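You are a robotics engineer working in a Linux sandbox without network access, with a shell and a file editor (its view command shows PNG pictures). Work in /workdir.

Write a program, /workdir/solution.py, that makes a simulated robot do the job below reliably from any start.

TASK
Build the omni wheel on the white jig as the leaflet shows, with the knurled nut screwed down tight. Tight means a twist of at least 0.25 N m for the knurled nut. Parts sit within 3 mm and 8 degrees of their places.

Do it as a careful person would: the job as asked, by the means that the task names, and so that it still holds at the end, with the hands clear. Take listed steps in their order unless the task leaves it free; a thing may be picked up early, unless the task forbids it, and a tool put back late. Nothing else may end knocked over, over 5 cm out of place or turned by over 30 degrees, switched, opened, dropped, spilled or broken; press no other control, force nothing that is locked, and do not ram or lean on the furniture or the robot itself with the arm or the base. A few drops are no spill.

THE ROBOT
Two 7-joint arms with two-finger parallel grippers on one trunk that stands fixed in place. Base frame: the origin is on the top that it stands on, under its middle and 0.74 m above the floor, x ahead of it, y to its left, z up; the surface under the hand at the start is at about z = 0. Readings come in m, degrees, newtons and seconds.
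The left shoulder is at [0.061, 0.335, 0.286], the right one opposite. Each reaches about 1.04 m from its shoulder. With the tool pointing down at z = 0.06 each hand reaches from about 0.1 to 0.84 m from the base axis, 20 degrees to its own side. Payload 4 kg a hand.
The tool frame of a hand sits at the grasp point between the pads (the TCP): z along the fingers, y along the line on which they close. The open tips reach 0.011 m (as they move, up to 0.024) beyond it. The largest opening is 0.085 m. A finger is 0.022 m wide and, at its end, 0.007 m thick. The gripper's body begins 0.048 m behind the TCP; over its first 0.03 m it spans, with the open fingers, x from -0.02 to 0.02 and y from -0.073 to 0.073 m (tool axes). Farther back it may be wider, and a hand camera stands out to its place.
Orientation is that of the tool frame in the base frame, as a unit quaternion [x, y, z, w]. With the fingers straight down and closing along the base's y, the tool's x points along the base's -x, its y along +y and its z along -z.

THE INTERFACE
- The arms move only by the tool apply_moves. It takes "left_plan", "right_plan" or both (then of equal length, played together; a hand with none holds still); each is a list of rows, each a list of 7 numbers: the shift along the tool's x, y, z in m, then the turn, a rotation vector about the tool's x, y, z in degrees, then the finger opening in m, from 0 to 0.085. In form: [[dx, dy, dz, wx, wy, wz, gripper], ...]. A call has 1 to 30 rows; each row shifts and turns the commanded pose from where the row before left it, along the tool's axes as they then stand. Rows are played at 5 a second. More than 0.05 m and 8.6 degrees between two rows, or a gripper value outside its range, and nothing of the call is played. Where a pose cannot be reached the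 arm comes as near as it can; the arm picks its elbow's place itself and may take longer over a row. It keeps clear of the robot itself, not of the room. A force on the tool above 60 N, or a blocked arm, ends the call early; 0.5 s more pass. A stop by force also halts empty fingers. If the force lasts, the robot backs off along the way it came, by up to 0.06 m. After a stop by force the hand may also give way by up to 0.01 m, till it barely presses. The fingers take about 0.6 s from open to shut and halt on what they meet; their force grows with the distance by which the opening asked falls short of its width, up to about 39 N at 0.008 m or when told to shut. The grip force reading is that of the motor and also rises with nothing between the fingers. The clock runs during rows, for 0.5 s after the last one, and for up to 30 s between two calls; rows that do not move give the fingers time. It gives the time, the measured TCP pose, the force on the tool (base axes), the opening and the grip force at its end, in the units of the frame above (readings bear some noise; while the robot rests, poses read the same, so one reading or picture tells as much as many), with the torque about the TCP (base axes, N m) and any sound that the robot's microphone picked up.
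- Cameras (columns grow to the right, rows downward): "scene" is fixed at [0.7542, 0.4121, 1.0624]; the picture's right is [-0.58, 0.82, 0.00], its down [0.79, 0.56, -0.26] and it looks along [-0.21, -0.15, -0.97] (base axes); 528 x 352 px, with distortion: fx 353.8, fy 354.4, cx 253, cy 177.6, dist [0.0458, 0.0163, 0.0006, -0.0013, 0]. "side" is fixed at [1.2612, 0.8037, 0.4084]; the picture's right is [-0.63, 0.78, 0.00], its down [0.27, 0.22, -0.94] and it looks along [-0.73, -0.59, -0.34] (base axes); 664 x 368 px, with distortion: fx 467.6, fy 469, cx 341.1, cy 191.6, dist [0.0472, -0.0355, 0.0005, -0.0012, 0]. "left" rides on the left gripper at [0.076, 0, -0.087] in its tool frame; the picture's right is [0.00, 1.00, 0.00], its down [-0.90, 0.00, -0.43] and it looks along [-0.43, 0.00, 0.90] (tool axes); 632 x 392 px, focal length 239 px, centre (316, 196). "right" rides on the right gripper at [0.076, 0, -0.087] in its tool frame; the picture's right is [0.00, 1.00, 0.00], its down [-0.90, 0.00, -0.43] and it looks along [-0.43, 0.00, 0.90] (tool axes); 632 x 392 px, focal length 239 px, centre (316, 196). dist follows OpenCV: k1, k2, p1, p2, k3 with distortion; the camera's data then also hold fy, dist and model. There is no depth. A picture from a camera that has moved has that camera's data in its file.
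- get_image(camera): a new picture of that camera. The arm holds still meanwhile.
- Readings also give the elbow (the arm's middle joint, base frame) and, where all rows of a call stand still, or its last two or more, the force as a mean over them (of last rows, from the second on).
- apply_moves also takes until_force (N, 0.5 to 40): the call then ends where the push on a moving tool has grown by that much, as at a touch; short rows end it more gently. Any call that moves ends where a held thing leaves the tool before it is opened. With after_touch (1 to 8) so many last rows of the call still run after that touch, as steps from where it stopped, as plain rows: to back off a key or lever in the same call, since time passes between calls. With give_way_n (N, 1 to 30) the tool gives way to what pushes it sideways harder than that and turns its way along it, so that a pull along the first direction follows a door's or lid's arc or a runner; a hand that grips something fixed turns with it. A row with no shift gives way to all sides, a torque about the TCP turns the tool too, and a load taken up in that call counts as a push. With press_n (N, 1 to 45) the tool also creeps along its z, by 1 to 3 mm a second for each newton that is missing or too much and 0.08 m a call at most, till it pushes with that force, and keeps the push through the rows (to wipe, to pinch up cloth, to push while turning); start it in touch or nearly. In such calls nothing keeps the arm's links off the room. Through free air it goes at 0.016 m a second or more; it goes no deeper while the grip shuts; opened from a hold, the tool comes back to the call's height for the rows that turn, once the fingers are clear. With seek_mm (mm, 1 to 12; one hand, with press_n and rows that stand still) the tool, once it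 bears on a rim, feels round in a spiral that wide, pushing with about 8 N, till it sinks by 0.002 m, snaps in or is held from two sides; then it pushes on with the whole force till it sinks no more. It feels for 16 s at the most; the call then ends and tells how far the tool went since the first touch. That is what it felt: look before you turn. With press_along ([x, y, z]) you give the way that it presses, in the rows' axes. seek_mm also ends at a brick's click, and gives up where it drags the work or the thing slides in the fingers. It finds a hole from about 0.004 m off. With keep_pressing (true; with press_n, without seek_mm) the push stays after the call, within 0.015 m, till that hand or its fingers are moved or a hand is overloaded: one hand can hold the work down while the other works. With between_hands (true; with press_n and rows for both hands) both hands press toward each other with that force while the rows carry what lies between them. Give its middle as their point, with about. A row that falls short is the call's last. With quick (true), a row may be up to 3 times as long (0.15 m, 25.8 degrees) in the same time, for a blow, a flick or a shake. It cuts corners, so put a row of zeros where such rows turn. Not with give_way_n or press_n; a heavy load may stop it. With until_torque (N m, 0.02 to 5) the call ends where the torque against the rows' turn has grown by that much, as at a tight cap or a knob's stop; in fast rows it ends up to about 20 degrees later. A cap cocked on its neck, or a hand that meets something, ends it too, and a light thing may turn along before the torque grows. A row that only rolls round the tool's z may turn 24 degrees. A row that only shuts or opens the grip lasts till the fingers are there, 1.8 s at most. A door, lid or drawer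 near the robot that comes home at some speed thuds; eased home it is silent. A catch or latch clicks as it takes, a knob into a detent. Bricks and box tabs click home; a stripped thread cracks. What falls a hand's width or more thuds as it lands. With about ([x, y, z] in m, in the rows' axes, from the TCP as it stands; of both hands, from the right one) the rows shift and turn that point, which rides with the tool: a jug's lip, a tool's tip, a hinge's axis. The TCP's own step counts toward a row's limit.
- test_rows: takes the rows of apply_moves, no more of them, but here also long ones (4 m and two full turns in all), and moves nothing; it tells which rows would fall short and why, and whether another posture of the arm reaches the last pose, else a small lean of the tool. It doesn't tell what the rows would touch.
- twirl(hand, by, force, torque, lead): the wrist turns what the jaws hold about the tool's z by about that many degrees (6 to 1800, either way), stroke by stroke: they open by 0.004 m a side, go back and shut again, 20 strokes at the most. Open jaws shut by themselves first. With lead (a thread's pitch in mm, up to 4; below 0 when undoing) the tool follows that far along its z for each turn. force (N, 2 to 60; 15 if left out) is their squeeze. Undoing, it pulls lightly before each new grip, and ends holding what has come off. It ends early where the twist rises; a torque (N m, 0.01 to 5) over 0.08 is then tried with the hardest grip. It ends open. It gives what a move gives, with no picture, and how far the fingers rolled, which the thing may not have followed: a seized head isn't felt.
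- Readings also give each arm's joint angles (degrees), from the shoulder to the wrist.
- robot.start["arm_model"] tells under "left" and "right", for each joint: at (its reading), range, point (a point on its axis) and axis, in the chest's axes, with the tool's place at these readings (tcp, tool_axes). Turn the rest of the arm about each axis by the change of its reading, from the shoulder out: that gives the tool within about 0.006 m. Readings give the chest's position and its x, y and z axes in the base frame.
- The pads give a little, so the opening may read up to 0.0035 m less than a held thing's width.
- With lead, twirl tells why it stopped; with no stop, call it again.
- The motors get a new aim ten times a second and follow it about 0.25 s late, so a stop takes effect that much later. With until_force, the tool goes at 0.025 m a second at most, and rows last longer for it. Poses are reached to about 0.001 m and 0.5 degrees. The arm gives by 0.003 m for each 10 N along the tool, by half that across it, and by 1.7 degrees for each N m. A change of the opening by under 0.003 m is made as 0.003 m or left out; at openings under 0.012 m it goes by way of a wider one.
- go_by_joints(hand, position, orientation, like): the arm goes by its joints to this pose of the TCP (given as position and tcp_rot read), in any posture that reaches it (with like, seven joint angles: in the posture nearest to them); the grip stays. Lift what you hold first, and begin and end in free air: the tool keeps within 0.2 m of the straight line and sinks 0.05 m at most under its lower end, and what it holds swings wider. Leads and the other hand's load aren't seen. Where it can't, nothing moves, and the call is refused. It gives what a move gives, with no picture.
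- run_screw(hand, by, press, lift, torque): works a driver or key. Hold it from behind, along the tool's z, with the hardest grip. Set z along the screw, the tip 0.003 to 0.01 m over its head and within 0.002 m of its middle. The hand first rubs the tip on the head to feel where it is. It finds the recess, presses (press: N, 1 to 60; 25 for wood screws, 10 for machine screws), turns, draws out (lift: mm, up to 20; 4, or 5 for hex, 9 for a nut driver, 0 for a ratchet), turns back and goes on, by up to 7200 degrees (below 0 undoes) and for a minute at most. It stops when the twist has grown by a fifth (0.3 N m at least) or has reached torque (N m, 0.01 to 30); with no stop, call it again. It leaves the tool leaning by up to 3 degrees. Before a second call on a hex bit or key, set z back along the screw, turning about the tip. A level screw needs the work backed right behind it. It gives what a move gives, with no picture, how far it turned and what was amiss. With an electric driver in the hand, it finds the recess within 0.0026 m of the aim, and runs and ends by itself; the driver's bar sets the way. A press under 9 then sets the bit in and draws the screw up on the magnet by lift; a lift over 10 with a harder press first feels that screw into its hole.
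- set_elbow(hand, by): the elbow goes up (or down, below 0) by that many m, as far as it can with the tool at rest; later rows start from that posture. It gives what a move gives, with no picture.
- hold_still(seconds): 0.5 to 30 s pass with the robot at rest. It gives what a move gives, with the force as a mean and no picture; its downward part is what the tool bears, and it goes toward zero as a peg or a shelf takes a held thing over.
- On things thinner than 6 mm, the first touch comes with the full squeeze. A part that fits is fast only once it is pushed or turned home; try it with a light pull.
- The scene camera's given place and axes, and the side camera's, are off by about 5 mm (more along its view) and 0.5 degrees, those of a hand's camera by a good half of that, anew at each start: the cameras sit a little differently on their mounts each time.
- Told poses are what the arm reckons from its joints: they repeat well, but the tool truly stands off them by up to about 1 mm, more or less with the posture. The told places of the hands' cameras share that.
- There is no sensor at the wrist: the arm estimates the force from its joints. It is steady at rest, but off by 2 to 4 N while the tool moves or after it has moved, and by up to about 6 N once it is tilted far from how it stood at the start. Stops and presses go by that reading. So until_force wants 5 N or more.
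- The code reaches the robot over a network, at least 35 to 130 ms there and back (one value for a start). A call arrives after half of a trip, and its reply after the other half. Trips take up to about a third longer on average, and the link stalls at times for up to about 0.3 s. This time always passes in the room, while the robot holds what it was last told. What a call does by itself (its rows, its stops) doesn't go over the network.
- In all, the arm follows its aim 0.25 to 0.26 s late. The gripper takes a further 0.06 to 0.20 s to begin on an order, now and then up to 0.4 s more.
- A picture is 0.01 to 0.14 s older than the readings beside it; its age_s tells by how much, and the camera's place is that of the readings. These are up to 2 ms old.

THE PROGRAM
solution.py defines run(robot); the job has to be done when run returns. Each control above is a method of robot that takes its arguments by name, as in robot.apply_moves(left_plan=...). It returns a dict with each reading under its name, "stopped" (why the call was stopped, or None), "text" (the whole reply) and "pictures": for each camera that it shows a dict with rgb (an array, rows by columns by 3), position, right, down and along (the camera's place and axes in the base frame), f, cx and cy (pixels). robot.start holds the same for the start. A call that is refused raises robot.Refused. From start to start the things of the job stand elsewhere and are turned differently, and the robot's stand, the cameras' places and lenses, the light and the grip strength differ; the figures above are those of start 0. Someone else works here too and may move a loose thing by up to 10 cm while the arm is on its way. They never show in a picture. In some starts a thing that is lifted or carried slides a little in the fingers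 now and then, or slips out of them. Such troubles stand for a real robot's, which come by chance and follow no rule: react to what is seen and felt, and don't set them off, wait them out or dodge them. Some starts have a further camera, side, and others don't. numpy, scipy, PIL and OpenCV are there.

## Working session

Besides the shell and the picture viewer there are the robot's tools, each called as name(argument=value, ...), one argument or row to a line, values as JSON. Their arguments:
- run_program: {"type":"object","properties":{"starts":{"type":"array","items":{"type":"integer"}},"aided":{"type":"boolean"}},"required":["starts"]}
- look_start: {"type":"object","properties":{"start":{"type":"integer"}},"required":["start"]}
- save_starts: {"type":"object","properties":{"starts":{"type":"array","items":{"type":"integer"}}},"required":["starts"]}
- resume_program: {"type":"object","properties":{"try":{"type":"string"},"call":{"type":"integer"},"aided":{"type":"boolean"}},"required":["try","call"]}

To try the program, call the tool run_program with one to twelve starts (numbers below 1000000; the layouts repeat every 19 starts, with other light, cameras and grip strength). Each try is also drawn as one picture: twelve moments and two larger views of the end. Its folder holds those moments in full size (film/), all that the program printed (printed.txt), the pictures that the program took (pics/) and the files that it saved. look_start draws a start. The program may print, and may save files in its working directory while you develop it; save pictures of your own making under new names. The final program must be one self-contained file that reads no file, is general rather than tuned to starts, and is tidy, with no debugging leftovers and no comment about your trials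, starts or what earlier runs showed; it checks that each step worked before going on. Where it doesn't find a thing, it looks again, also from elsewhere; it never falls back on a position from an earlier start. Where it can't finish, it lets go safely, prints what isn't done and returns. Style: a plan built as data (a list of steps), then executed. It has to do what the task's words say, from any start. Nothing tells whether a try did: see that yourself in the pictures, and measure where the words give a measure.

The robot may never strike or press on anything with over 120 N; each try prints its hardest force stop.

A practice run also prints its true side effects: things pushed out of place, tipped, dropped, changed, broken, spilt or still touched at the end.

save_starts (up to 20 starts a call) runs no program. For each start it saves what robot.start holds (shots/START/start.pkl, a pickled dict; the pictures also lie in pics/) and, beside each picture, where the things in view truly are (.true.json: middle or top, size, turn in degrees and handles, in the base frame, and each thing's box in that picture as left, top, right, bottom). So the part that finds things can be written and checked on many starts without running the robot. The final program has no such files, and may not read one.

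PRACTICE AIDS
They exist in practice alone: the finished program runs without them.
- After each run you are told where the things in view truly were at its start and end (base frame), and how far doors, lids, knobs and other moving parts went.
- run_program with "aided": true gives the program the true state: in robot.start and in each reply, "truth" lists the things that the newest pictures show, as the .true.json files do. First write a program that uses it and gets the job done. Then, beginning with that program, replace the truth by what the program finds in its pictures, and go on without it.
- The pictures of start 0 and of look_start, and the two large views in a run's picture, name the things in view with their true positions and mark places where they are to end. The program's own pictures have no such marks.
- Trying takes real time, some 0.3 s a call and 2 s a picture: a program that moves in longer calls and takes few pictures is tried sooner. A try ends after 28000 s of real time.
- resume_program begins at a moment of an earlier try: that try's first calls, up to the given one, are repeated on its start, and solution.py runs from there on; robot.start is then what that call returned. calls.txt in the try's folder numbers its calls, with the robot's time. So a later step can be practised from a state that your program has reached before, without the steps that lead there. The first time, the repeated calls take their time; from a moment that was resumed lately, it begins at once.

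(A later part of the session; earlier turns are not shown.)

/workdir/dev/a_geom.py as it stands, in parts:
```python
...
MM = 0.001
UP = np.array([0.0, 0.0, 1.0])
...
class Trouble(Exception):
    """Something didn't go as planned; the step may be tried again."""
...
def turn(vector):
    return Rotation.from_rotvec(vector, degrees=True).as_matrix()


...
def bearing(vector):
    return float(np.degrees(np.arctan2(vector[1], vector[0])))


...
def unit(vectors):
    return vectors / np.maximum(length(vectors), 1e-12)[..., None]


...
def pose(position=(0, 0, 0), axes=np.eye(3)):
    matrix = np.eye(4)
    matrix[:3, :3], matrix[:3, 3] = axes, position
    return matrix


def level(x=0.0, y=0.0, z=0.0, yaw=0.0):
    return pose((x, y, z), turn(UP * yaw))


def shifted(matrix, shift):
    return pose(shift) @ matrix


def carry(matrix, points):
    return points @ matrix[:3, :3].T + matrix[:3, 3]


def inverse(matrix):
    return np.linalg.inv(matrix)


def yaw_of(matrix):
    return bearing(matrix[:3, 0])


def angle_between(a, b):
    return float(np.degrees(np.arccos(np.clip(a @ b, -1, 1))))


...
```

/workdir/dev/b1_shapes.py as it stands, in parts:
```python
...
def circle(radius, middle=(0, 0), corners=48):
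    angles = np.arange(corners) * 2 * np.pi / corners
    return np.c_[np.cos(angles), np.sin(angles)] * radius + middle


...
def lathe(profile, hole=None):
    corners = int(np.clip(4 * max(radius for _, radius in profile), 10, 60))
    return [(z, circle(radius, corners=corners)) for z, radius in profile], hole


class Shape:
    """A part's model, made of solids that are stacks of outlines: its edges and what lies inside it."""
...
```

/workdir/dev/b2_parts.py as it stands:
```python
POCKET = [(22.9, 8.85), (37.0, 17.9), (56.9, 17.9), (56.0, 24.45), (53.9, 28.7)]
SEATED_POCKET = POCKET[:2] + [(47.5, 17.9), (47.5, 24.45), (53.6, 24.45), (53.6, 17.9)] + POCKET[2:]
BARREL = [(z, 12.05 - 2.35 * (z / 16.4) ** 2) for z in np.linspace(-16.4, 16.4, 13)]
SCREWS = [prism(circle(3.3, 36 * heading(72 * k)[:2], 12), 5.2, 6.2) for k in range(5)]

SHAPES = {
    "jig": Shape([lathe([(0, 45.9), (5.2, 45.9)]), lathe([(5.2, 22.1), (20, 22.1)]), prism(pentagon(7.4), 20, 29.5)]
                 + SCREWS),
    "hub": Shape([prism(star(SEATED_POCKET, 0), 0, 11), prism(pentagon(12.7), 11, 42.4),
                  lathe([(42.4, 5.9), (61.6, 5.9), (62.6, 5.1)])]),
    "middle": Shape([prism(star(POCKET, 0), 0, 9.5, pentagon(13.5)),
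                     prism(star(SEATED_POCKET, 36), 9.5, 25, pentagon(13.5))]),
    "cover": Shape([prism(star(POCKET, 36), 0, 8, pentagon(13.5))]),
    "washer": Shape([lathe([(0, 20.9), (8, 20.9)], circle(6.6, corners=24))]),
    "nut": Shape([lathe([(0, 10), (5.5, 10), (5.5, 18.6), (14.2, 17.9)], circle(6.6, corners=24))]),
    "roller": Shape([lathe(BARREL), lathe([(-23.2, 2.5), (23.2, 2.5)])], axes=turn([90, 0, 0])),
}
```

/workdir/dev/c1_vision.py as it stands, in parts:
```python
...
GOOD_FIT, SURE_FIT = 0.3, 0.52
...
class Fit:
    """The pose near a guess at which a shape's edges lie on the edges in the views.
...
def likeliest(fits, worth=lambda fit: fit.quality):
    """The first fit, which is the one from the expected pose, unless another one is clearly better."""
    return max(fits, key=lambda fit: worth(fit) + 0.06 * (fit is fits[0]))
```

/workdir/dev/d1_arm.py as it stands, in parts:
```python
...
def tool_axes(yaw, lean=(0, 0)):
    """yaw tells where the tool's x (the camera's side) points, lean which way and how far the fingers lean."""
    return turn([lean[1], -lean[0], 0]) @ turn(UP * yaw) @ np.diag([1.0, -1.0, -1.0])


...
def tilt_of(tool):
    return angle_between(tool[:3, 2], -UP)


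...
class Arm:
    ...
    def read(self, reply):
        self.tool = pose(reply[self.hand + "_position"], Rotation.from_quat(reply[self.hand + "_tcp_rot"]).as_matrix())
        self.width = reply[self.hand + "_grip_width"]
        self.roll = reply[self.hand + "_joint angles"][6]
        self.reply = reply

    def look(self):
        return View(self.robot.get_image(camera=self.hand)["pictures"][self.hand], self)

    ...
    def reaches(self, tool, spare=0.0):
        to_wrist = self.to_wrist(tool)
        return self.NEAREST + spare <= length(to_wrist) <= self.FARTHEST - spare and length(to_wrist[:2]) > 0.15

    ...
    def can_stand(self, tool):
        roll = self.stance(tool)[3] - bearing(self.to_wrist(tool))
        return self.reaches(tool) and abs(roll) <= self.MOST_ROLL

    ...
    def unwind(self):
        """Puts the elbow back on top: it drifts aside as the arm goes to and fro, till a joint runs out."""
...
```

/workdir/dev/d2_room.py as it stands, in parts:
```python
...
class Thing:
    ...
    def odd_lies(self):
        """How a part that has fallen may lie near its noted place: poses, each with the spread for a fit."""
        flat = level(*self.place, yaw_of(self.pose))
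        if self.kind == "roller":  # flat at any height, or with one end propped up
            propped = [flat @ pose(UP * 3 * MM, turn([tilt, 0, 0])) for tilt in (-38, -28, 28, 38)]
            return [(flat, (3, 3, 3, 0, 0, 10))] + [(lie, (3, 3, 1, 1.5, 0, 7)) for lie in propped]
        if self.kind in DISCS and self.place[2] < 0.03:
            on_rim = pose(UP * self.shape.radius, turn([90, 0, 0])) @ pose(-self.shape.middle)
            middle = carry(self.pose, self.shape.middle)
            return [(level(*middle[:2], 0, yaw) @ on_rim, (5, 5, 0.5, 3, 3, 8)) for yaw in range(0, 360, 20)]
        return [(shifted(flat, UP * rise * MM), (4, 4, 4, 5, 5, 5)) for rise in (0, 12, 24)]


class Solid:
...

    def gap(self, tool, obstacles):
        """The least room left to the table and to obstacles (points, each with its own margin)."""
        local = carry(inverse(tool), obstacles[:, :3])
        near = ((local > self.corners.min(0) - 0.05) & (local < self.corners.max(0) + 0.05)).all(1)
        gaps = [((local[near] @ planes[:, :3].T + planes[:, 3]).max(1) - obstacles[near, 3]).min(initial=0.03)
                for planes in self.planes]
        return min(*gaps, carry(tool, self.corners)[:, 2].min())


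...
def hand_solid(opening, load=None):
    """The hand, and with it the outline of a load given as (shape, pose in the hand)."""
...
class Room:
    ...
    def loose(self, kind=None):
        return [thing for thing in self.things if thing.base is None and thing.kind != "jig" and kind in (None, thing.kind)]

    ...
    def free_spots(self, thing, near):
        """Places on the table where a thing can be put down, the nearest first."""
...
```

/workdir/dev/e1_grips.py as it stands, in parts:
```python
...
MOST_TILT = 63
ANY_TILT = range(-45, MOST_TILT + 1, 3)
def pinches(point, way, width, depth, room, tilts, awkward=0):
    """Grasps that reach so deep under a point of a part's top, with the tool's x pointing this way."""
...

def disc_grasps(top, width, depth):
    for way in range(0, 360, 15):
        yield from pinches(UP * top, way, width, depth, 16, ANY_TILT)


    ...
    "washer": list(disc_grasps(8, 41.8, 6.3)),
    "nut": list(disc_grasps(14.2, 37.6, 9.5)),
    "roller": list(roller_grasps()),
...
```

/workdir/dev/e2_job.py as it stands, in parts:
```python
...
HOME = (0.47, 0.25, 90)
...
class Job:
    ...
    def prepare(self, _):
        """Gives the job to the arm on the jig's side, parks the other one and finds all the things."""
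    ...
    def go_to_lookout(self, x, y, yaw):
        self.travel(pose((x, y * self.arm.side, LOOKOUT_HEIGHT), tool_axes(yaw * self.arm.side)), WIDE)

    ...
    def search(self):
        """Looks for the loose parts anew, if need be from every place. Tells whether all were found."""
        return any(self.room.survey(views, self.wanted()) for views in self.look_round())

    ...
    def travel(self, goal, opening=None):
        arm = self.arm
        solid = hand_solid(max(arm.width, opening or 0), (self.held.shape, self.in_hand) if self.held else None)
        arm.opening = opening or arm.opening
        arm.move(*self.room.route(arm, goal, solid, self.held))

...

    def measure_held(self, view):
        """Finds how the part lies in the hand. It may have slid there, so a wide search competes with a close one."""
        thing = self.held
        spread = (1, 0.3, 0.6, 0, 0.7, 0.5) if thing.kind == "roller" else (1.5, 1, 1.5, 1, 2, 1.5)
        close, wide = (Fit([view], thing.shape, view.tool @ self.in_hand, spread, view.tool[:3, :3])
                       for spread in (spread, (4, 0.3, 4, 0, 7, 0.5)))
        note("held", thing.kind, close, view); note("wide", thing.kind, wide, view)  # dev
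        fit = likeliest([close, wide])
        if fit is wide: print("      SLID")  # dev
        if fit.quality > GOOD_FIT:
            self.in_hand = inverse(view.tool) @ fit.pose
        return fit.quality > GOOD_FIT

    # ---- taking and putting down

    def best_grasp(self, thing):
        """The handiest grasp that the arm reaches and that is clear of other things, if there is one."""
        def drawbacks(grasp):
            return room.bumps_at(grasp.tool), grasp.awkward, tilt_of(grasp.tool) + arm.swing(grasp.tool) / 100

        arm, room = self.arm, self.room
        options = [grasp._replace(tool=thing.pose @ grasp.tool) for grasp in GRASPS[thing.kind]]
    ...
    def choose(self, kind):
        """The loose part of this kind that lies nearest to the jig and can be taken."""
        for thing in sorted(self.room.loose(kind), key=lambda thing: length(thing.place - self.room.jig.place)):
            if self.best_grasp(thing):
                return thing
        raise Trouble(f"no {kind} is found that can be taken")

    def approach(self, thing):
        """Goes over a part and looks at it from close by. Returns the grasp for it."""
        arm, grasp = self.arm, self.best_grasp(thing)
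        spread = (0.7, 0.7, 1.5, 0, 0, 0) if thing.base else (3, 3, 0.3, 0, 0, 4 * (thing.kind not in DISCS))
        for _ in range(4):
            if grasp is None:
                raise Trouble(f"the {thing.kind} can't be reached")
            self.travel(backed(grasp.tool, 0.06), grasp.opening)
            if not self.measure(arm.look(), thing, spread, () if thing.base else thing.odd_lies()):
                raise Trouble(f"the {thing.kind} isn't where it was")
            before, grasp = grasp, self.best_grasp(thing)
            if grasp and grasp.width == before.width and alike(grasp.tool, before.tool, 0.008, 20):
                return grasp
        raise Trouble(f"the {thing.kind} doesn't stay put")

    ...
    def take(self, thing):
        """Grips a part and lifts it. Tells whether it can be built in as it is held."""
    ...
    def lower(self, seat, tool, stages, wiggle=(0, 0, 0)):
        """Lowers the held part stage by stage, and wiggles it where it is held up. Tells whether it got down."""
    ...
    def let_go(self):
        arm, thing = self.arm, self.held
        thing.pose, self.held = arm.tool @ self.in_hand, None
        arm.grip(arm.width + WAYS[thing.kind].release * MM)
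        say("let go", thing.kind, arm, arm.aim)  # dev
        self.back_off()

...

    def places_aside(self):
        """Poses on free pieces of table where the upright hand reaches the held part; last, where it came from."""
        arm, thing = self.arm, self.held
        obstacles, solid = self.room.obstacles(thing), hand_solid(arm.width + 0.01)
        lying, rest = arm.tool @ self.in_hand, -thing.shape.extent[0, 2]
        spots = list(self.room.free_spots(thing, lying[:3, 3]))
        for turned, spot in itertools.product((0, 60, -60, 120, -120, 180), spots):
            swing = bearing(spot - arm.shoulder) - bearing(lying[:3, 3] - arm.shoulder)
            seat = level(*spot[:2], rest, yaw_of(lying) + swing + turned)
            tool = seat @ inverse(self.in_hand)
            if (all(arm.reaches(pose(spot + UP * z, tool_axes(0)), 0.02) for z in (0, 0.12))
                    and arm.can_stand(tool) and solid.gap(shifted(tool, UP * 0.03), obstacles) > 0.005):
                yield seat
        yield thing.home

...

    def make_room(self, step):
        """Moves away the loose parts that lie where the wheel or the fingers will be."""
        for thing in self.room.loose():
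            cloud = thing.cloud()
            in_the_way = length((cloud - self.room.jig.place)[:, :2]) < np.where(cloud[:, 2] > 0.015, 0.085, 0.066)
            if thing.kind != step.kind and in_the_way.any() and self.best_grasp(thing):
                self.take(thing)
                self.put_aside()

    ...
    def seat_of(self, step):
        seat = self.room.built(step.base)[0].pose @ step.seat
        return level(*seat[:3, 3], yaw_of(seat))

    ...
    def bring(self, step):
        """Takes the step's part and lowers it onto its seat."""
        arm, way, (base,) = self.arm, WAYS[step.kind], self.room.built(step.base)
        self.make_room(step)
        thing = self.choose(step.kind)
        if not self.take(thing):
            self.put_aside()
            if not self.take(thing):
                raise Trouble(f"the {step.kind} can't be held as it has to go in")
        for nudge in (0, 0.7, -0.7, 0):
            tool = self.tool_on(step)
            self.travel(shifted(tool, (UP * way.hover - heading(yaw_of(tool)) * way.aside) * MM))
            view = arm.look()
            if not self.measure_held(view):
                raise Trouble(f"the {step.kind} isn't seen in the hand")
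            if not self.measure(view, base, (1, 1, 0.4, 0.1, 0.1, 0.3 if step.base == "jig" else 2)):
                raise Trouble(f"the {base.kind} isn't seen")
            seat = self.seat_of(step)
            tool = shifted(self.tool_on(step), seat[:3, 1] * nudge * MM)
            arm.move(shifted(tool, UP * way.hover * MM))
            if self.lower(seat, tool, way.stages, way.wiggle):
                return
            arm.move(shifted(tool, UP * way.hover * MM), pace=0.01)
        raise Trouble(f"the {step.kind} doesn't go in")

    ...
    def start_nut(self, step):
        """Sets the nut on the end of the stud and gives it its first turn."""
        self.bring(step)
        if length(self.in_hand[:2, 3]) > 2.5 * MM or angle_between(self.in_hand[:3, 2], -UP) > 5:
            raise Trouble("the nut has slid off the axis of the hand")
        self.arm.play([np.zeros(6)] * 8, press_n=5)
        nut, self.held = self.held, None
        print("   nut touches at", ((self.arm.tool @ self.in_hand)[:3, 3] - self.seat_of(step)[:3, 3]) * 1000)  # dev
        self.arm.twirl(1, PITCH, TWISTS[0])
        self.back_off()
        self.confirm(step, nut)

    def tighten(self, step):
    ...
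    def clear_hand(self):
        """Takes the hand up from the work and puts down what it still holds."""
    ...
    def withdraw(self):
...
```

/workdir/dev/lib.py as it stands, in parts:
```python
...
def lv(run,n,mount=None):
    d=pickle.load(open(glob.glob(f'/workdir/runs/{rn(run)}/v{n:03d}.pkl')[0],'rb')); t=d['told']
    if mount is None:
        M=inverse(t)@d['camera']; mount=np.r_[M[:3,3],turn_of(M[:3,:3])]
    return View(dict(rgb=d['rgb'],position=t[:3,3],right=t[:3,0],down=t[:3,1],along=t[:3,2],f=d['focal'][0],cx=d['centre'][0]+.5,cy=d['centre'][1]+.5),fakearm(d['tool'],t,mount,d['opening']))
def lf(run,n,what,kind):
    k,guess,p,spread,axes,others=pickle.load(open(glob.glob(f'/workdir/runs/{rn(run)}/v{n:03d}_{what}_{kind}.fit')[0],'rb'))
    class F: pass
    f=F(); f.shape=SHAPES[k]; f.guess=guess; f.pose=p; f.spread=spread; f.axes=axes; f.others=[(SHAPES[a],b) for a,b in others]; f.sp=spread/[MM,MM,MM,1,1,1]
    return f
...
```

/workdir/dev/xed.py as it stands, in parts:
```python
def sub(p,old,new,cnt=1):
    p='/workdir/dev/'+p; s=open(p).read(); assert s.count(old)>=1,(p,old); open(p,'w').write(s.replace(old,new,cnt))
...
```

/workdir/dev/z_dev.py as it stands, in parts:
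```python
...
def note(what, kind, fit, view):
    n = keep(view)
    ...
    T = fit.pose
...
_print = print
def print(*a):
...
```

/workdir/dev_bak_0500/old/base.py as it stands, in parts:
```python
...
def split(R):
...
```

View /tmp/m.png

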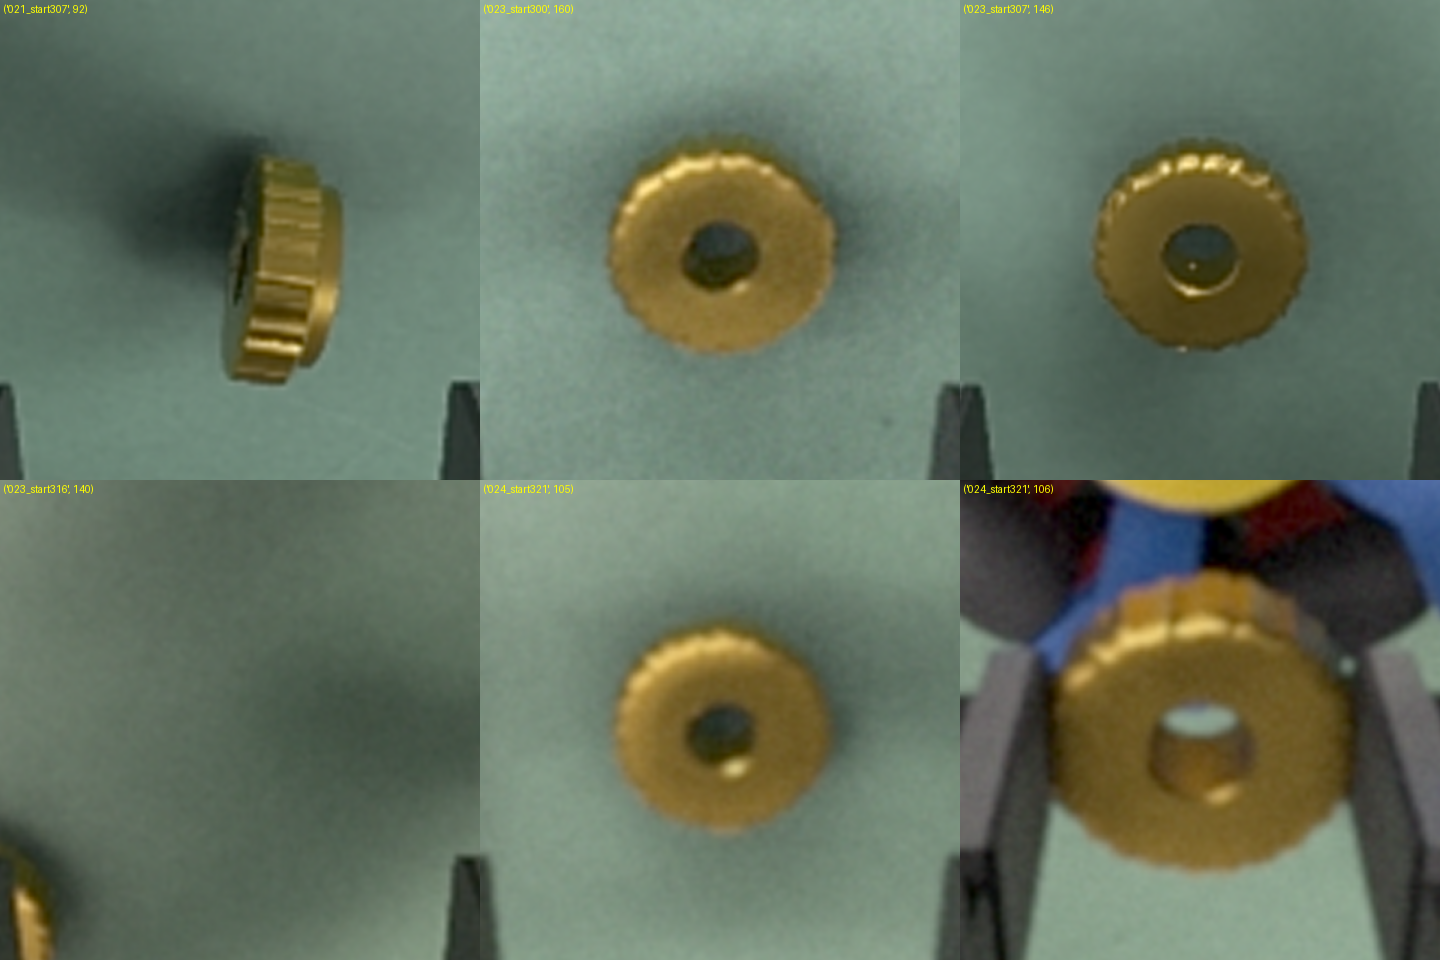

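```bash
cd /workdir; nproc; cat > dev/t40.py <<'E'
exec(open('/workdir/dev/lib.py').read())
import re
from multiprocessing import Pool
FLIP=pose(UP*14.2*MM,turn([180,0,0]))
data=[]
for f in sorted(glob.glob('/workdir/runs/0[23]0_*/v*_nut.fit')):
    r,n,w=re.search(r'runs/(.*)/v(\d+)_(\w+)_nut',f).groups(); n=int(n)
    if w=='wide': continue
    ft=lf(r,n,w,'nut')
    flipped=(r=='030_start412' and n>=68)
    if flipped and n>71: continue
    if w=='measure' and ft.pose[2,3]>0.03: continue
    data.append((r,n,w,flipped))
def one(a):
    (r,n,w,flipped),prof,hole=a
    sh=shape(prof,hole); v=lv(r,n); ft=lf(r,n,w,'nut')
    out=[]
    for g in (ft.guess, ft.guess@FLIP):
        out.append(Fit([v],sh,g,ft.sp,ft.axes,ft.others).quality)
    view_angle=angle_between(unit(v.eye-ft.pose[:3,3]),ft.pose[:3,2])
    return out+[view_angle]
@functools.lru_cache(None)
def shape(prof,hole): return Shape([lathe(list(prof),circle(hole,corners=24))])
if __name__=='__main__':
  with Pool(4) as P:
    for prof,hole in [(((0,10),(5.5,10),(5.5,18.6),(14.2,17.9)),6.6),
                 (((0,15),(4,15),(4,18.6),(14.2,17.9)),6.6),
                 (((0,15.3),(5,15.3),(5,18.6),(14.2,17.9)),6.3),
                 (((0,15.3),(4.5,15.3),(4.5,18.4),(14.2,18.2)),6.3),
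                 (((0,15.8),(4.5,15.8),(4.5,18.4),(14.2,18.2)),6.3),
                 (((0,15.3),(4,15.3),(4,17.6),(5,18.6),(13.2,18.6),(14.2,17.6)),6.3),
                 ]:
        R=np.array(P.map(one,[(d,prof,hole) for d in data])); fl=np.array([d[3] for d in data]); held=np.array([d[2]=='held' for d in data]); obl=R[:,2]>25
        print(prof,hole)
        for name,m in (('table top',~fl&~held&~obl),('table obl',~fl&~held&obl),('held top',~fl&held&~obl),('held obl',~fl&held&obl)):
            d=R[m,1]-R[m,0]; print('  ',name,m.sum(),'q up',R[m,0].mean().round(2),R[m,0].min().round(2),'flip-up',d.mean().round(2),d.max().round(2))
        print('   flipped',R[fl].round(2).tolist())
E
time python3 dev/t40.py
```

```text
2
((0, 10), (5.5, 10), (5.5, 18.6), (14.2, 17.9)) 6.6
   table top 44 q up 0.56 0.04 flip-up -0.27 -0.0
   table obl 2 q up 0.55 0.54 flip-up -0.27 -0.26
   held top 13 q up 0.65 0.52 flip-up -0.27 -0.17
   held obl 32 q up 0.64 0.38 flip-up -0.38 -0.24
   flipped [[0.67, 0.14, 3.54], [0.67, 0.33, 5.51], [0.4, 0.26, 24.01], [0.39, 0.29, 31.67]]
((0, 15), (4, 15), (4, 18.6), (14.2, 17.9)) 6.6
   table top 44 q up 0.56 0.04 flip-up -0.2 -0.01
   table obl 2 q up 0.52 0.5 flip-up -0.19 -0.16
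   held top 13 q up 0.65 0.52 flip-up -0.23 -0.1
   held obl 32 q up 0.63 0.4 flip-up -0.26 -0.19
   flipped [[0.67, 0.47, 3.54], [0.67, 0.54, 5.51], [0.43, 0.48, 24.01], [0.37, 0.52, 31.67]]
((0, 15.3), (5, 15.3), (5, 18.6), (14.2, 17.9)) 6.3
   table top 44 q up 0.54 0.04 flip-up -0.17 -0.0
   table obl 2 q up 0.52 0.51 flip-up -0.18 -0.16
   held top 13 q up 0.61 0.51 flip-up -0.14 -0.03
   held obl 32 q up 0.59 0.34 flip-up -0.18 -0.05
   flipped [[0.6, 0.48, 3.54], [0.6, 0.53, 5.51], [0.43, 0.51, 24.01], [0.36, 0.43, 31.67]]
((0, 15.3), (4.5, 15.3), (4.5, 18.4), (14.2, 18.2)) 6.3
   table top 44 q up 0.53 0.04 flip-up -0.14 -0.0
   table obl 2 q up 0.51 0.45 flip-up -0.17 -0.12
   held top 13 q up 0.62 0.52 flip-up -0.14 -0.04
   held obl 32 q up 0.58 0.31 flip-up -0.2 -0.09
   flipped [[0.48, 0.51, 3.54], [0.59, 0.53, 5.51], [0.4, 0.53, 24.01], [0.37, 0.45, 31.67]]
((0, 15.8), (4.5, 15.8), (4.5, 18.4), (14.2, 18.2)) 6.3
   table top 44 q up 0.53 0.04 flip-up -0.1 0.03
   table obl 2 q up 0.5 0.45 flip-up -0.11 -0.06
   held top 13 q up 0.62 0.52 flip-up -0.06 0.02
   held obl 32 q up 0.58 0.29 flip-up -0.19 -0.06
   flipped [[0.48, 0.51, 3.54], [0.59, 0.57, 5.51], [0.4, 0.49, 24.01], [0.4, 0.41, 31.67]]
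((0, 15.3), (4, 15.3), (4, 17.6), (5, 18.6), (13.2, 18.6), (14.2, 17.6)) 6.3
   table top 44 q up 0.52 0.04 flip-up -0.1 -0.0
   table obl 2 q up 0.49 0.46 flip-up -0.12 -0.06
   held top 13 q up 0.57 0.51 flip-up -0.1 -0.0
   held obl 32 q up 0.57 0.32 flip-up -0.21 -0.11
   flipped [[0.54, 0.56, 3.54], [0.5, 0.56, 5.51], [0.36, 0.55, 24.01], [0.43, 0.46, 31.67]]
real	0m30.321s
user	0m57.530s
sys	0m1.984s
```

```bash
cd /workdir; cat > dev/t41.py <<'E'
exec(open('/workdir/dev/lib.py').read())
import re
from multiprocessing import Pool
data=[]
for log in sorted(glob.glob('/workdir/runs/0[23]0_*/log.txt')):
    r=log.split('/')[-2]
    if r=='030_start412': continue
    txt=open(log).read(); txt=txt[txt.index('nut touches'):]; rolled=0
    for line in txt.splitlines():
        m=re.search(r"twirl \d+ [\d.]+ \[.*, [\d.]+, ([\d.]+), \d+, \[",line)
        if m: rolled+=float(m[1])
        m=re.match(r"  v(\d+) measure nut",line)
        if m: data.append((r,int(m[1]),72+max(0,2030-rolled)/360*1.75))
@functools.lru_cache(None)
def shape(prof,hole): return Shape([lathe(list(prof),circle(hole,corners=24))])
def one(a):
    (r,n,z),prof,hole=a
    v=lv(r,n); ft=lf(r,n,'measure','nut'); f=Fit([v],shape(prof,hole),ft.guess,ft.sp,ft.axes,ft.others)
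    return f.quality,f.pose[2,3]*1000-z,z
if __name__=='__main__':
  with Pool(2) as P:
    for prof,hole in [(((0,10),(5.5,10),(5.5,18.6),(14.2,17.9)),6.6),
                 (((0,15),(4,15),(4,18.6),(14.2,17.9)),6.6),
                 (((0,15.3),(4,15.3),(4,18.4),(14.0,17.9)),6.5),
                 (((0,15.3),(4,15.3),(4,17.6),(5,18.6),(13.2,18.6),(14.2,17.6)),6.3),
                 ]:
        R=np.array(P.map(one,[(d,prof,hole) for d in data])); print(prof,hole,len(R))
        for name,m in (('high',R[:,2]>79),('mid',(R[:,2]<=79)&(R[:,2]>72.1)),('down',R[:,2]<=72.1)):
            print('  ',name,m.sum(),'q',np.percentile(R[m,0],[0,10,50]).round(2),'dz',np.percentile(R[m,1],[0,10,50,90,100]).round(1))
E
time python3 dev/t41.py
```

```text
((0, 10), (5.5, 10), (5.5, 18.6), (14.2, 17.9)) 6.6 165
   high 46 q [0.47 0.56 0.63] dz [-2.2 -0.9  0.6  1.3  1.5]
   mid 46 q [0.54 0.59 0.65] dz [-3.7 -3.3 -1.7  1.5  1.9]
   down 73 q [0.47 0.57 0.65] dz [-4.7 -3.6 -0.6  0.6  1.3]
((0, 15), (4, 15), (4, 18.6), (14.2, 17.9)) 6.6 165
   high 46 q [0.46 0.55 0.63] dz [-1.7 -1.1  0.3  0.9  1.1]
   mid 46 q [0.53 0.58 0.65] dz [-4.  -2.9 -1.5  1.2  1.6]
   down 73 q [0.46 0.57 0.65] dz [-5.  -3.5 -0.6  0.4  1.1]
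((0, 15.3), (4, 15.3), (4, 18.4), (14.0, 17.9)) 6.5 165
   high 46 q [0.46 0.56 0.63] dz [-1.6 -0.9  0.4  1.3  1.5]
   mid 46 q [0.54 0.6  0.65] dz [-3.6 -3.  -1.5  1.5  2.1]
   down 73 q [0.48 0.59 0.65] dz [-4.6 -3.4 -0.6  0.5  1.3]
((0, 15.3), (4, 15.3), (4, 17.6), (5, 18.6), (13.2, 18.6), (14.2, 17.6)) 6.3 165
   high 46 q [0.45 0.53 0.59] dz [-1.6 -1.   0.5  1.2  1.6]
   mid 46 q [0.47 0.53 0.6 ] dz [-3.5 -2.8 -1.1  1.5  2. ]
   down 73 q [0.43 0.53 0.6 ] dz [-4.2 -2.7 -0.6  0.6  1.5]
real	0m24.797s
user	0m47.595s
sys	0m1.151s
```

```bash
cd /workdir; ls runs | grep "^01[4-9]"; for r in runs/01[4-9]_*; do echo "== $r"; sed -n '/^def run/,$p' $r/solution.py | tail -22 | cut -c1-170; head -40 $r/printed.txt | cut -c1-150; done 2>/dev/null | tail -150
```

```text
014_start104
015_start104
016_start104
017_start104
018_start104
019_start104
strokes: 5
stopped: the twist at the wrist rose to the torque asked for
grip 0.038 21.9 [0.02, -0.32, -0.01] 80.7
-0.7 -121:0.03 -120:0.16 -119:0.06 -119:0.17 -118:0.19 -117:0.17 -117:0.07 -116:0.05
-3 -113:0.00 -110:0.09 -107:0.13 -104:0.09 -101:-0.24 -98:-0.44
-8 -90:-0.09 -82:-0.16 -74:-0.22 -66:-0.06
0.7 -66:0.13 -67:0.25 -68:0.26
5 -73:0.02 -77:0.24 -82:0.30 -87:0.31 -92:0.34 -97:0.13 -103:0.16 -107:0.20 -112:0.43 -117:0.32 -122:0.31 -127:0.23
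3 -130:0.21 -134:0.29 -137:0.11 -139:0.33 -142:0.38 -145:0.13 -148:0.28 -151:0.31 -154:0.45 -157:0.18 -160:0.28 -163:-0.05 -167:0.08 -169:0.37 -172:0.
10 162:-0.02 153:0.35 143:0.35 132:-0.06 123:0.32 112:0.03
open [0.25, -0.23, -0.06]
== runs/015_start104
def run(robot):
    h='left'
    def go(rows,**k):
        r=robot.apply_moves(left_plan=rows,**k); return r
    print([ (r['left_wrist_torque'][2],r['right_wrist_torque'][2]) for r in (robot.hold_still(seconds=0.5) for k in range(8))])
    print([ (r['left_wrist_torque'][2],r['right_wrist_torque'][2]) for r in (robot.hold_still(seconds=5) for k in range(4))])
    go([[0,0,0,0,0,-20,0.057]]*6)
    r=go([[0,0,0,0,0,0,0.0]]*4); print('grip',r[h+'_grip_width'],r[h+'_grip_force'],r[h+'_wrist_torque'],r[h+'_joint angles'][6])
    r=robot.hold_still(seconds=2); print('grip',r[h+'_grip_width'],r[h+'_grip_force'], list(r.keys()))
    r=go([[0,0,0,0,0,24,0.0]]*8); print('rolled',r[h+'_grip_width'],r[h+'_grip_force'],r[h+'_wrist_torque'],r[h+'_joint angles'][6],r['stopped'])
    print([ (r['left_wrist_torque'][2]) for r in (robot.hold_still(seconds=0.5) for k in range(12))])
    r=go([[0,0,0,0,0,0,0.057]]*4)
    print([ (r['left_wrist_torque'][2]) for r in (robot.hold_still(seconds=0.5) for k in range(12))])
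    go([[0,0,-0.02,0,0,0,0.057]]*4)
[(0.0, -0.24), (0.01, -0.24), (0.01, -0.24), (0.01, -0.24), (0.01, -0.25), (0.01, -0.25), (0.01, -0.24), (0.01, -0.24)]
[(0.01, -0.23), (0.01, -0.24), (0.02, -0.23), (0.01, -0.24)]
grip 0.038 22.1 [0.06, -0.12, 0.0] 21.9
grip 0.038 21.5 ['stopped', 'text', 't', 'left_position', 'left_tcp_rot', 'left_force', 'left_mean force', 'left_wrist_torque', 'left_grip_width', 'le
rolled 0.0372 21.7 [0.21, -0.07, 0.03] 124.1 None
[0.03, 0.04, 0.04, 0.05, 0.03, 0.04, 0.05, 0.05, 0.04, 0.05, 0.05, 0.04]
[0.02, 0.01, 0.01, 0.02, 0.01, 0.02, 0.02, 0.02, 0.02, 0.02, 0.02, 0.02]
== runs/016_start104
def run(robot):
    h='left'
    def go(rows,**k):
        r=robot.apply_moves(left_plan=rows,**k); return r
    print(robot.start['left_position'],robot.start['left_force'])
    r=go([[0,0,-0.005,0,0,0,0.057]]+[[0,0,0,0,0,0,0.057]]*3); print(r['left_position'],r['left_force'])
    r=go([[0,0,0,0,0,0,0.0]]*4); print('grip',r[h+'_grip_width'],r[h+'_grip_force'],r['left_position'],r['left_force'])
    line=[]
    for k in range(13):
        r=go([[0,0,0.001,0,0,0,0.0]]+[[0,0,0,0,0,0,0.0]]*1); line.append('%.1f:%.1f'%(r['left_position'][2]*1000,r['left_force'][2]))
    print(line)
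    print([ (r['left_position'][2],r['left_force'][2]) for r in (robot.hold_still(seconds=2) for k in range(4))])
    go([[0,0,-0.003,0,0,0,0.0]]*2)
    r=go([[0,0,0,0,0,0,0.057]]*4); print(r['left_position'],r['left_force'])
    go([[0,0,-0.02,0,0,0,0.057]]*4)
[0.505, 0.2014, 0.0995] [-1.7, 1.2, -0.2]
[0.5055, 0.2016, 0.1043] [1.1, 0.1, 1.5]
grip 0.038 21.5 [0.5052, 0.2018, 0.1042] [0.0, -0.1, 0.9]
['104.2:3.4', '104.2:5.5', '104.2:7.5', '104.2:9.6', '104.2:11.6', '104.1:13.4', '104.1:13.3', '102.7:14.4', '101.4:13.8', '100.1:14.1', '99.7:14.1', 
[(0.0974, 13.2), (0.0974, 13.1), (0.0974, 13.2), (0.0974, 13.2)]
[0.5054, 0.202, 0.0974] [-0.2, 0.1, 1.0]
== runs/017_start104
def run(robot):
    h='left'
    def go(rows,**k):
        r=robot.apply_moves(left_plan=rows,**k); return r
    def yaw(r): 
        x=Rotation.from_quat(r[h+'_tcp_rot']).as_matrix()[:,0]; return np.degrees(np.arctan2(x[1],x[0]))
    def say(w,r): print(w,r['left_position'],round(yaw(r)),r['left_force'],r['left_wrist_torque'],r['left_grip_width'],r['left_grip_force'],r['stopped'])
    W=0.027
    go([[0,0,-0.014,0,0,0,0.057]]+[[0,0,0,0,0,-15,0.057]]*4)
    r=go([[0,0,0,0,0,0,W]]*4); say('set',r)
    r=go([[0,0,0,0,0,0,W]]*12,press_n=45,keep_pressing=True); say('pressed',r)
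    for k in range(8):
        r=go([[0,0,0,0,0,4,W]]*3,press_n=45,keep_pressing=True); say('rolled',r)
    r=go([[0,0,-0.01,0,0,0,W]]*4); say('up',r)
set [0.5048, 0.2022, 0.1136] -61 [-1.8, 0.4, 1.7] [0.26, -0.25, 0.03] 0.0272 0.1 None
pressed [0.5066, 0.2027, 0.1093] -61 [-9.1, 7.9, 44.2] [-0.26, 1.04, -0.15] 0.03 7.3 None
rolled [0.5079, 0.1994, 0.1094] -73 [-6.6, 1.8, 44.6] [0.14, 0.88, 0.34] 0.0304 8.6 None
rolled [0.5079, 0.1961, 0.1095] -85 [-6.7, -4.2, 42.9] [0.18, 0.67, 0.58] 0.0296 7.1 None
rolled [0.5069, 0.1942, 0.1098] -91 [-2.1, 0.9, 3.1] [0.14, -0.24, 0.06] 0.0264 0.2 stopped in row 3 (left hand): the held thing left the tool; the co
rolled [0.5094, 0.1905, 0.1096] -103 [-5.7, 0.4, 35.8] [0.43, 0.66, 0.29] 0.0289 5.8 None
rolled [0.5067, 0.1881, 0.1083] -114 [-13.1, -2.4, 43.3] [0.25, 0.83, 0.48] 0.0325 9.2 None
rolled [0.51, 0.19, 0.0935] -127 [-3.5, -2.7, 22.3] [0.11, -0.26, 0.11] 0.0365 7.1 None
rolled [0.5094, 0.1925, 0.0684] -139 [1.3, -0.1, 10.9] [0.42, 0.05, 0.15] 0.0821 0.0 None
rolled [0.5105, 0.1903, 0.0614] -151 [-5.6, 0.0, 30.1] [0.15, -0.27, 0.13] 0.0825 0.1 None
up [0.5064, 0.1961, 0.0869] -151 [-3.9, 4.5, 10.3] [0.29, 0.21, -0.02] 0.0583 5.1 None
== runs/018_start104
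    h='left'; pics=[]
    def go(rows,**k):
        r=robot.apply_moves(left_plan=rows,**k); return r
    def yaw(r): 
        x=Rotation.from_quat(r[h+'_tcp_rot']).as_matrix()[:,0]; return np.degrees(np.arctan2(x[1],x[0]))
    def say(w,r): print(w,r['left_position'],round(yaw(r)),r['left_force'],r['left_wrist_torque'][2],r['left_grip_width'],r['left_grip_force'],r['stopped'])
    def pic(name):
        r=robot.get_image(camera='left'); pics.append((name,r['pictures']['left'])); pickle.dump(pics,open('pics.pkl','wb'))
    O=0.057
    go([[0,0,-0.002,0,0,0,O]]+[[0,0,0,0,0,-15,O]]*4); pic('start')
    for W,ang in ((0.036,10),(0.036,10),(0.036,10),(0.036,10),(0.036,10),(0.036,30),(0.035,20),(0.034,20),(0.033,20),(0.032,20),(0.030,20),(0.0,20),(0.0,40)):
        r=go([[0,0,0,0,0,0,W]]*3); n=ang//5
        r=go([[0,0,0,0,0,5,W]]*n); say((W,ang),r)
        go([[0,0,0,0,0,0,O]]*2+[[0,0,0,0,0,-5,O]]*n+[[0,0,0,0,0,0,O]]); pic((W,ang,r['left_grip_force']))
    W=0.021
    for F in (30,45,55):
        go([[0,0,-0.012,0,0,0,O]]+[[0,0,0,0,0,0,W]]*3)
        d=0.002+F/2050
        r=go([[0,0,d/10,0,0,0,W]]*10); say('pressed',r)
        r=go([[0,0,0,0,0,3,W]]*7); say('rolled',r)
        go([[0,0,-d/5,0,0,0,W]]*5+[[0,0,0,0,0,-7,O]]*3+[[0,0,0.006,0,0,0,O]]*2+[[0,0,0,0,0,0,O]]); pic(('top',F))
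    r=go([[0,0,-0.01,0,0,0,O]]*4)
(0.036, 10) [0.5054, 0.2018, 0.1007] -180 [0.0, 1.1, 0.0] 0.17 0.038 3.1 None
(0.036, 10) [0.5051, 0.2019, 0.1005] -180 [-2.6, 1.7, 1.7] 0.06 0.0376 3.9 None
(0.036, 10) [0.5051, 0.2018, 0.1005] -179 [-1.7, 2.1, 1.3] 0.2 0.0372 1.9 None
(0.036, 10) [0.5053, 0.2018, 0.1005] -180 [-0.8, 2.3, 1.7] -0.08 0.0372 2.2 None
(0.036, 10) [0.5058, 0.2018, 0.1004] -180 [0.5, 0.5, 0.6] 0.2 0.0372 2.0 None
(0.036, 30) [0.5057, 0.2017, 0.1005] 161 [-0.7, 0.6, 1.5] 0.11 0.0376 3.0 None
(0.035, 20) [0.5053, 0.2019, 0.1006] 170 [-1.9, 0.3, 1.8] 0.05 0.038 6.3 None
(0.034, 20) [0.5053, 0.2018, 0.1008] 170 [0.1, -0.1, 0.2] 0.19 0.0376 7.8 None
(0.033, 20) [0.5053, 0.2019, 0.1003] 171 [-0.9, 0.2, 0.8] 0.1 0.0376 10.4 None
(0.032, 20) [0.5054, 0.2017, 0.1007] 171 [-2.4, 1.3, 1.7] 0.23 0.0376 12.3 None
(0.03, 20) [0.5058, 0.2017, 0.1011] 171 [-0.1, 0.2, -0.5] 0.39 0.0369 17.2 None
(0.0, 20) [0.5053, 0.2021, 0.1009] 171 [-0.1, 0.2, -0.4] 0.31 0.0369 21.6 None
(0.0, 40) [0.5052, 0.202, 0.1008] 151 [-0.1, 0.0, 0.1] 0.2 0.038 21.7 None
pressed [0.5055, 0.2013, 0.1101] -170 [-10.1, 2.3, 30.2] 0.16 0.022 2.4 None
rolled [0.5076, 0.2004, 0.1099] 170 [-4.3, 2.9, 28.1] 0.34 0.0224 1.8 None
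pressed [0.5054, 0.2001, 0.1099] -170 [-11.7, 4.6, 44.8] 0.28 0.0236 5.2 None
rolled [0.5079, 0.1974, 0.1091] 170 [-7.0, -0.2, 39.7] 0.3 0.0256 6.9 None
pressed [0.506, 0.1999, 0.1099] -170 [-12.5, 3.3, 52.8] 0.1 0.0239 6.5 None
rolled [0.5076, 0.1959, 0.1067] 169 [-7.3, -3.8, 45.0] 0.29 0.034 13.9 None
== runs/019_start104
def run(robot):
    h='left'; pics=[]
    def go(rows,**k):
        r=robot.apply_moves(left_plan=rows,**k); return r
    def yaw(r): 
        x=Rotation.from_quat(r[h+'_tcp_rot']).as_matrix()[:,0]; return np.degrees(np.arctan2(x[1],x[0]))
    def say(w,r): print(w,r['t'],r.get('fingers rolled'),r.get('strokes'),r['left_position'],round(yaw(r)),r['left_grip_width'],r['stopped'])
    def pic(name):
        r=robot.get_image(camera='left'); pics.append((name,r['pictures']['left'])); pickle.dump(pics,open('pics.pkl','wb')); return r
    O=0.057
    r=go([[0,0,-0.002,0,0,0,O]]+[[0,0,0,0,0,-15,O]]*4); pic('start'); y0=yaw(r); z0=r['left_position'][2]
    for by,force,tq in ((60,15,0.08),(60,15,0.2),(60,15,0.3),(60,15,0.45),(60,15,0.45),(60,40,0.45),(60,60,0.45),(150,15,0.45),(150,15,0.6),(300,15,0.6)):
        r=robot.twirl(hand='left',by=by,force=force,torque=tq,lead=1.75); say((by,force,tq),r)
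        d=(yaw(r)-y0+270)%360-270; n=int(abs(d)/20)+1
        go([[0,0,r['left_position'][2]-z0,0,0,0,O]]+[[0,0,0,0,0,d/n,O]]*n+[[0,0,0,0,0,0,O]]); pic((by,force,tq))
    r=go([[0,0,-0.01,0,0,0,O]]*4)
(60, 15, 0.08) 673.9 12.0 2 [0.5053, 0.2018, 0.1005] 170 0.0572 the twist at the wrist rose to the torque asked for
(60, 15, 0.2) 687.7 12.0 2 [0.5056, 0.2017, 0.1009] 171 0.0572 the twist at the wrist rose to the torque asked for
(60, 15, 0.3) 701.4 11.0 2 [0.5051, 0.2016, 0.1007] 169 0.0572 the twist at the wrist rose to the torque asked for
(60, 15, 0.45) 710.5 60.0 1 [0.505, 0.2012, 0.1006] 131 0.0572 None
(60, 15, 0.45) 719.9 60.0 1 [0.5047, 0.2021, 0.1009] 130 0.0572 None
(60, 40, 0.45) 729.5 60.0 1 [0.5049, 0.2019, 0.1009] 131 0.0568 None
(60, 60, 0.45) 739.1 60.0 1 [0.5053, 0.2022, 0.0998] 131 0.0568 None
(150, 15, 0.45) 759.8 150.0 2 [0.5055, 0.2014, 0.1016] 161 0.0568 None
(150, 15, 0.6) 780.2 150.0 2 [0.5048, 0.2015, 0.101] 161 0.0568 None
(300, 15, 0.6) 817.6 300.0 3 [0.5057, 0.2021, 0.1014] -108 0.0564 None
```

```bash
cd /workdir; cp -r dev dev_bak_0720; cd dev; cat xed.py; cat > /tmp/e.py <<'E'
from xed import *
sub('b2_parts.py','lathe([(0, 10), (5.5, 10), (5.5, 18.6), (14.2, 17.9)], circle(6.6, corners=24))]),','lathe([(0, 15.2), (4, 15.2), (4, 18.6), (14.2, 17.9)], circle(6.6, corners=24))]),')
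sub('b2_parts.py','''axes=turn([90, 0, 0])),
}
''','''axes=turn([90, 0, 0])),
}
UPTURNED = pose(UP * 14.2 * MM, turn([180, 0, 0]))  # the nut with its collar on top
''')
sub('d2_room.py','''            middle = carry(self.pose, self.shape.middle)
            return [(level(*middle[:2], 0, yaw) @ on_rim, (5, 5, 0.5, 3, 3, 8)) for yaw in range(0, 360, 20)]
''','''            spot = level(*carry(self.pose, self.shape.middle)[:2])
            lies = [(spot @ level(yaw=yaw) @ on_rim, (5, 5, 0.5, 3, 3, 8)) for yaw in range(0, 360, 20)]
            return lies + [(spot @ UPTURNED, (3, 3, 0.3, 0, 0, 0))] * (self.kind == "nut")
''')
sub('d2_room.py','''    def gap(self, tool, obstacles):
        """The least room left to the table and to obstacles (points, each with its own margin)."""''','''    def gap(self, tool, obstacles, table=0.0):
        """The least room left to the table's height and to obstacles (points, each with its own margin)."""''')
sub('d2_room.py','carry(tool, self.corners)[:, 2].min())','carry(tool, self.corners)[:, 2].min() - table)')
sub('e1_grips.py','''def disc_grasps(top, width, depth):
    for way in range(0, 360, 15):
        yield from pinches(UP * top, way, width, depth, 16, ANY_TILT)
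''','''def disc_grasps(top, width, depth, tilts=ANY_TILT):
    for way in range(0, 360, 15):
        yield from pinches(UP * top, way, width, depth, 16, tilts)


def nut_grasps():
    """An upturned nut is taken with the hand as flat as can be, so that the hand can swing it over."""
    yield from disc_grasps(14.2, 37.6, 9.5)
    for grasp in disc_grasps(10.2, 37.6, 8.5, range(39, MOST_TILT + 1, 3)):
        yield grasp._replace(tool=UPTURNED @ grasp.tool, awkward=2 + MOST_TILT - round(tilt_of(grasp.tool)))
''')
sub('e1_grips.py','list(disc_grasps(14.2, 37.6, 9.5)),','list(nut_grasps()),')
s=open('e2_job.py').read()
a=s.index('    def measure_held(self, view):'); b=s.index('    # ---- taking and putting down')
s=s[:a]+'''    def fit_held(self, view, in_hand):
        """Fits the part in the hand. It may have slid there, so a wide search competes with a close one."""
        thing = self.held
        spread = (1, 0.3, 0.6, 0, 0.7, 0.5) if thing.kind == "roller" else (1.5, 1, 1.5, 1, 2, 1.5)
        close, wide = (Fit([view], thing.shape, view.tool @ in_hand, spread, view.tool[:3, :3])
                       for spread in (spread, (4, 0.3, 4, 0, 7, 0.5)))
        tag = "" if in_hand is self.in_hand else "U"; note("held" + tag, thing.kind, close, view); note("wide" + tag, thing.kind, wide, view)  # dev
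        if likeliest([close, wide]) is wide: print("      SLID")  # dev
        return likeliest([close, wide])

    def measure_held(self, view):
        """Notes how the part lies in the hand, if the picture shows that."""
        fit = self.fit_held(view, self.in_hand)
        if fit.quality > GOOD_FIT:
            self.in_hand = inverse(view.tool) @ fit.pose
        return fit.quality > GOOD_FIT

    def holds_upturned(self):
        view = self.arm.look()
        return self.fit_held(view, self.in_hand @ UPTURNED).quality > self.fit_held(view, self.in_hand).quality

'''+s[b:]
a=s.index('    def places_aside(self):'); b=s.index('    def make_room(self, step):')
s=s[:a]+'''    def tool_to_leave(self):
        """The tool's pose on the held part as that is to lie. An upturned nut is set on its rim, to tip onto its collar."""
        if tilt_of(inverse(self.in_hand)) < 100:
            return inverse(self.in_hand)
        tool = pose(axes=tool_axes(0, (min(ANY_TILT), 0)))
        points = carry(tool @ self.in_hand, self.held.shape.points)
        return shifted(tool, -points[points[:, 2].argmin()] - [self.held.shape.radius, 0, 0])

    def places_aside(self):
        """Poses on free pieces of table where the upright hand reaches the held part; last, where it came from."""
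        arm, thing, leaving = self.arm, self.held, self.tool_to_leave()
        obstacles, solid = self.room.obstacles(thing), hand_solid(arm.width + 0.01)
        place, rest = carry(arm.tool, self.in_hand[:3, 3]), -thing.shape.extent[0, 2]
        for turned, spot in itertools.product((0, 60, -60, 120, -120, 180), self.room.free_spots(thing, place)):
            swing = bearing(spot - arm.shoulder) - bearing(place - arm.shoulder)
            seat = level(*spot[:2], rest, yaw_of(arm.tool) - yaw_of(leaving) + swing + turned)
            if (all(arm.reaches(pose(spot + UP * z, tool_axes(0)), 0.02) for z in (0, 0.12))
                    and all(arm.can_stand(shifted(seat @ leaving, UP * z)) for z in (0, 0.04))
                    and solid.gap(seat @ leaving, obstacles, table=-0.03) > 0.005):
                yield seat
        yield thing.home

    def put_aside(self):
        """Puts the held part down by feel on the nearest free place."""
        thing, seat = self.held, next(self.places_aside())
        self.travel(shifted(seat @ self.tool_to_leave(), UP * 0.04))
        stages = (12, 7, 3, 0) if self.measure_held(self.arm.look()) else range(36, -1, -4)
        self.lower(seat, seat @ self.tool_to_leave(), stages)
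        self.let_go()
        thing.pose = thing.home = seat

    def take_to_build(self, thing):
        """Takes a part as it has to go in; if need be it is put down and taken anew."""
        for _ in range(5):
            if not self.take(thing):
                self.put_aside()
            elif thing.kind == "nut" and self.holds_upturned():
                self.put_aside()
                thing.pose = thing.pose @ UPTURNED
            else:
                return
        raise Trouble(f"the {thing.kind} can't be held as it has to go in")

'''+s[b:]
open('e2_job.py','w').write(s)
sub('e2_job.py','''        thing = self.choose(step.kind)
        if not self.take(thing):
            self.put_aside()
            if not self.take(thing):
                raise Trouble(f"the {step.kind} can't be held as it has to go in")
''','''        self.take_to_build(self.choose(step.kind))
''')
sub('e2_job.py','(0.7, 0.7, 1.5, 0, 0, 0) if thing.base','(0.7, 0.7, 0, 0, 0, 0) if thing.base')
sub('e2_job.py','''        nut, self.held = self.held, None
        print("   nut touches at", ((self.arm.tool @ self.in_hand)[:3, 3] - self.seat_of(step)[:3, 3]) * 1000)  # dev
''','''        print("   nut touches at", ((self.arm.tool @ self.in_hand)[:3, 3] - self.seat_of(step)[:3, 3]) * 1000)  # dev
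        if (self.arm.tool @ self.in_hand)[2, 3] < self.seat_of(step)[2, 3] - 4 * MM:
            raise Trouble("the nut sinks down the stud and doesn't bear on the thread")
        nut, self.held = self.held, None
''')
E
PYTHONPATH=. python3 /tmp/e.py; cat > z_flip.py <<'E'

# ---- dev only: turns the nut upside down on purpose, forgets that, and takes it as for building
def run(robot):
    job = Job(robot); job.prepare(None); room = job.room
    for k in range(2):
        try:
            (nut,) = room.loose("nut")
            job.take_to_build(nut); job.put_aside()
            nut.pose = nut.pose @ UPTURNED
            _measure = Job.measure; Job.measure = lambda self, view, thing, *a: True
            print("FLIP on purpose"); job.take(nut); Job.measure = _measure
            _held = Job.measure_held; Job.measure_held = lambda self, view: True
            job.put_aside(); Job.measure_held = _held
            job.clear_hand(); job.go_to_lookout(*HOME); job.arm.unwind(); job.search()
            print("NOW RIGHT IT"); (nut,) = room.loose("nut")
            job.take_to_build(nut); print("HELD UPRIGHT"); _print("held upright", job.arm.reply["t"])
            job.put_aside()
            break
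        except Trouble as t:
            print("trouble:", t); Job.measure = _M; Job.measure_held = _H; job.clear_hand(); job.search()
    job.withdraw()
_M, _H = Job.measure, Job.measure_held
E
sh build.sh z_dev.py z_flip.py
```

```text
def sub(p,old,new,cnt=1):
    p='/workdir/dev/'+p; s=open(p).read(); assert s.count(old)>=1,(p,old); open(p,'w').write(s.replace(old,new,cnt))
def between(p,a,b,new):
    p='/workdir/dev/'+p; s=open(p).read(); i=s.index(a); j=s.index(b,i) if b else len(s); open(p,'w').write(s[:i]+new+s[j:])
```

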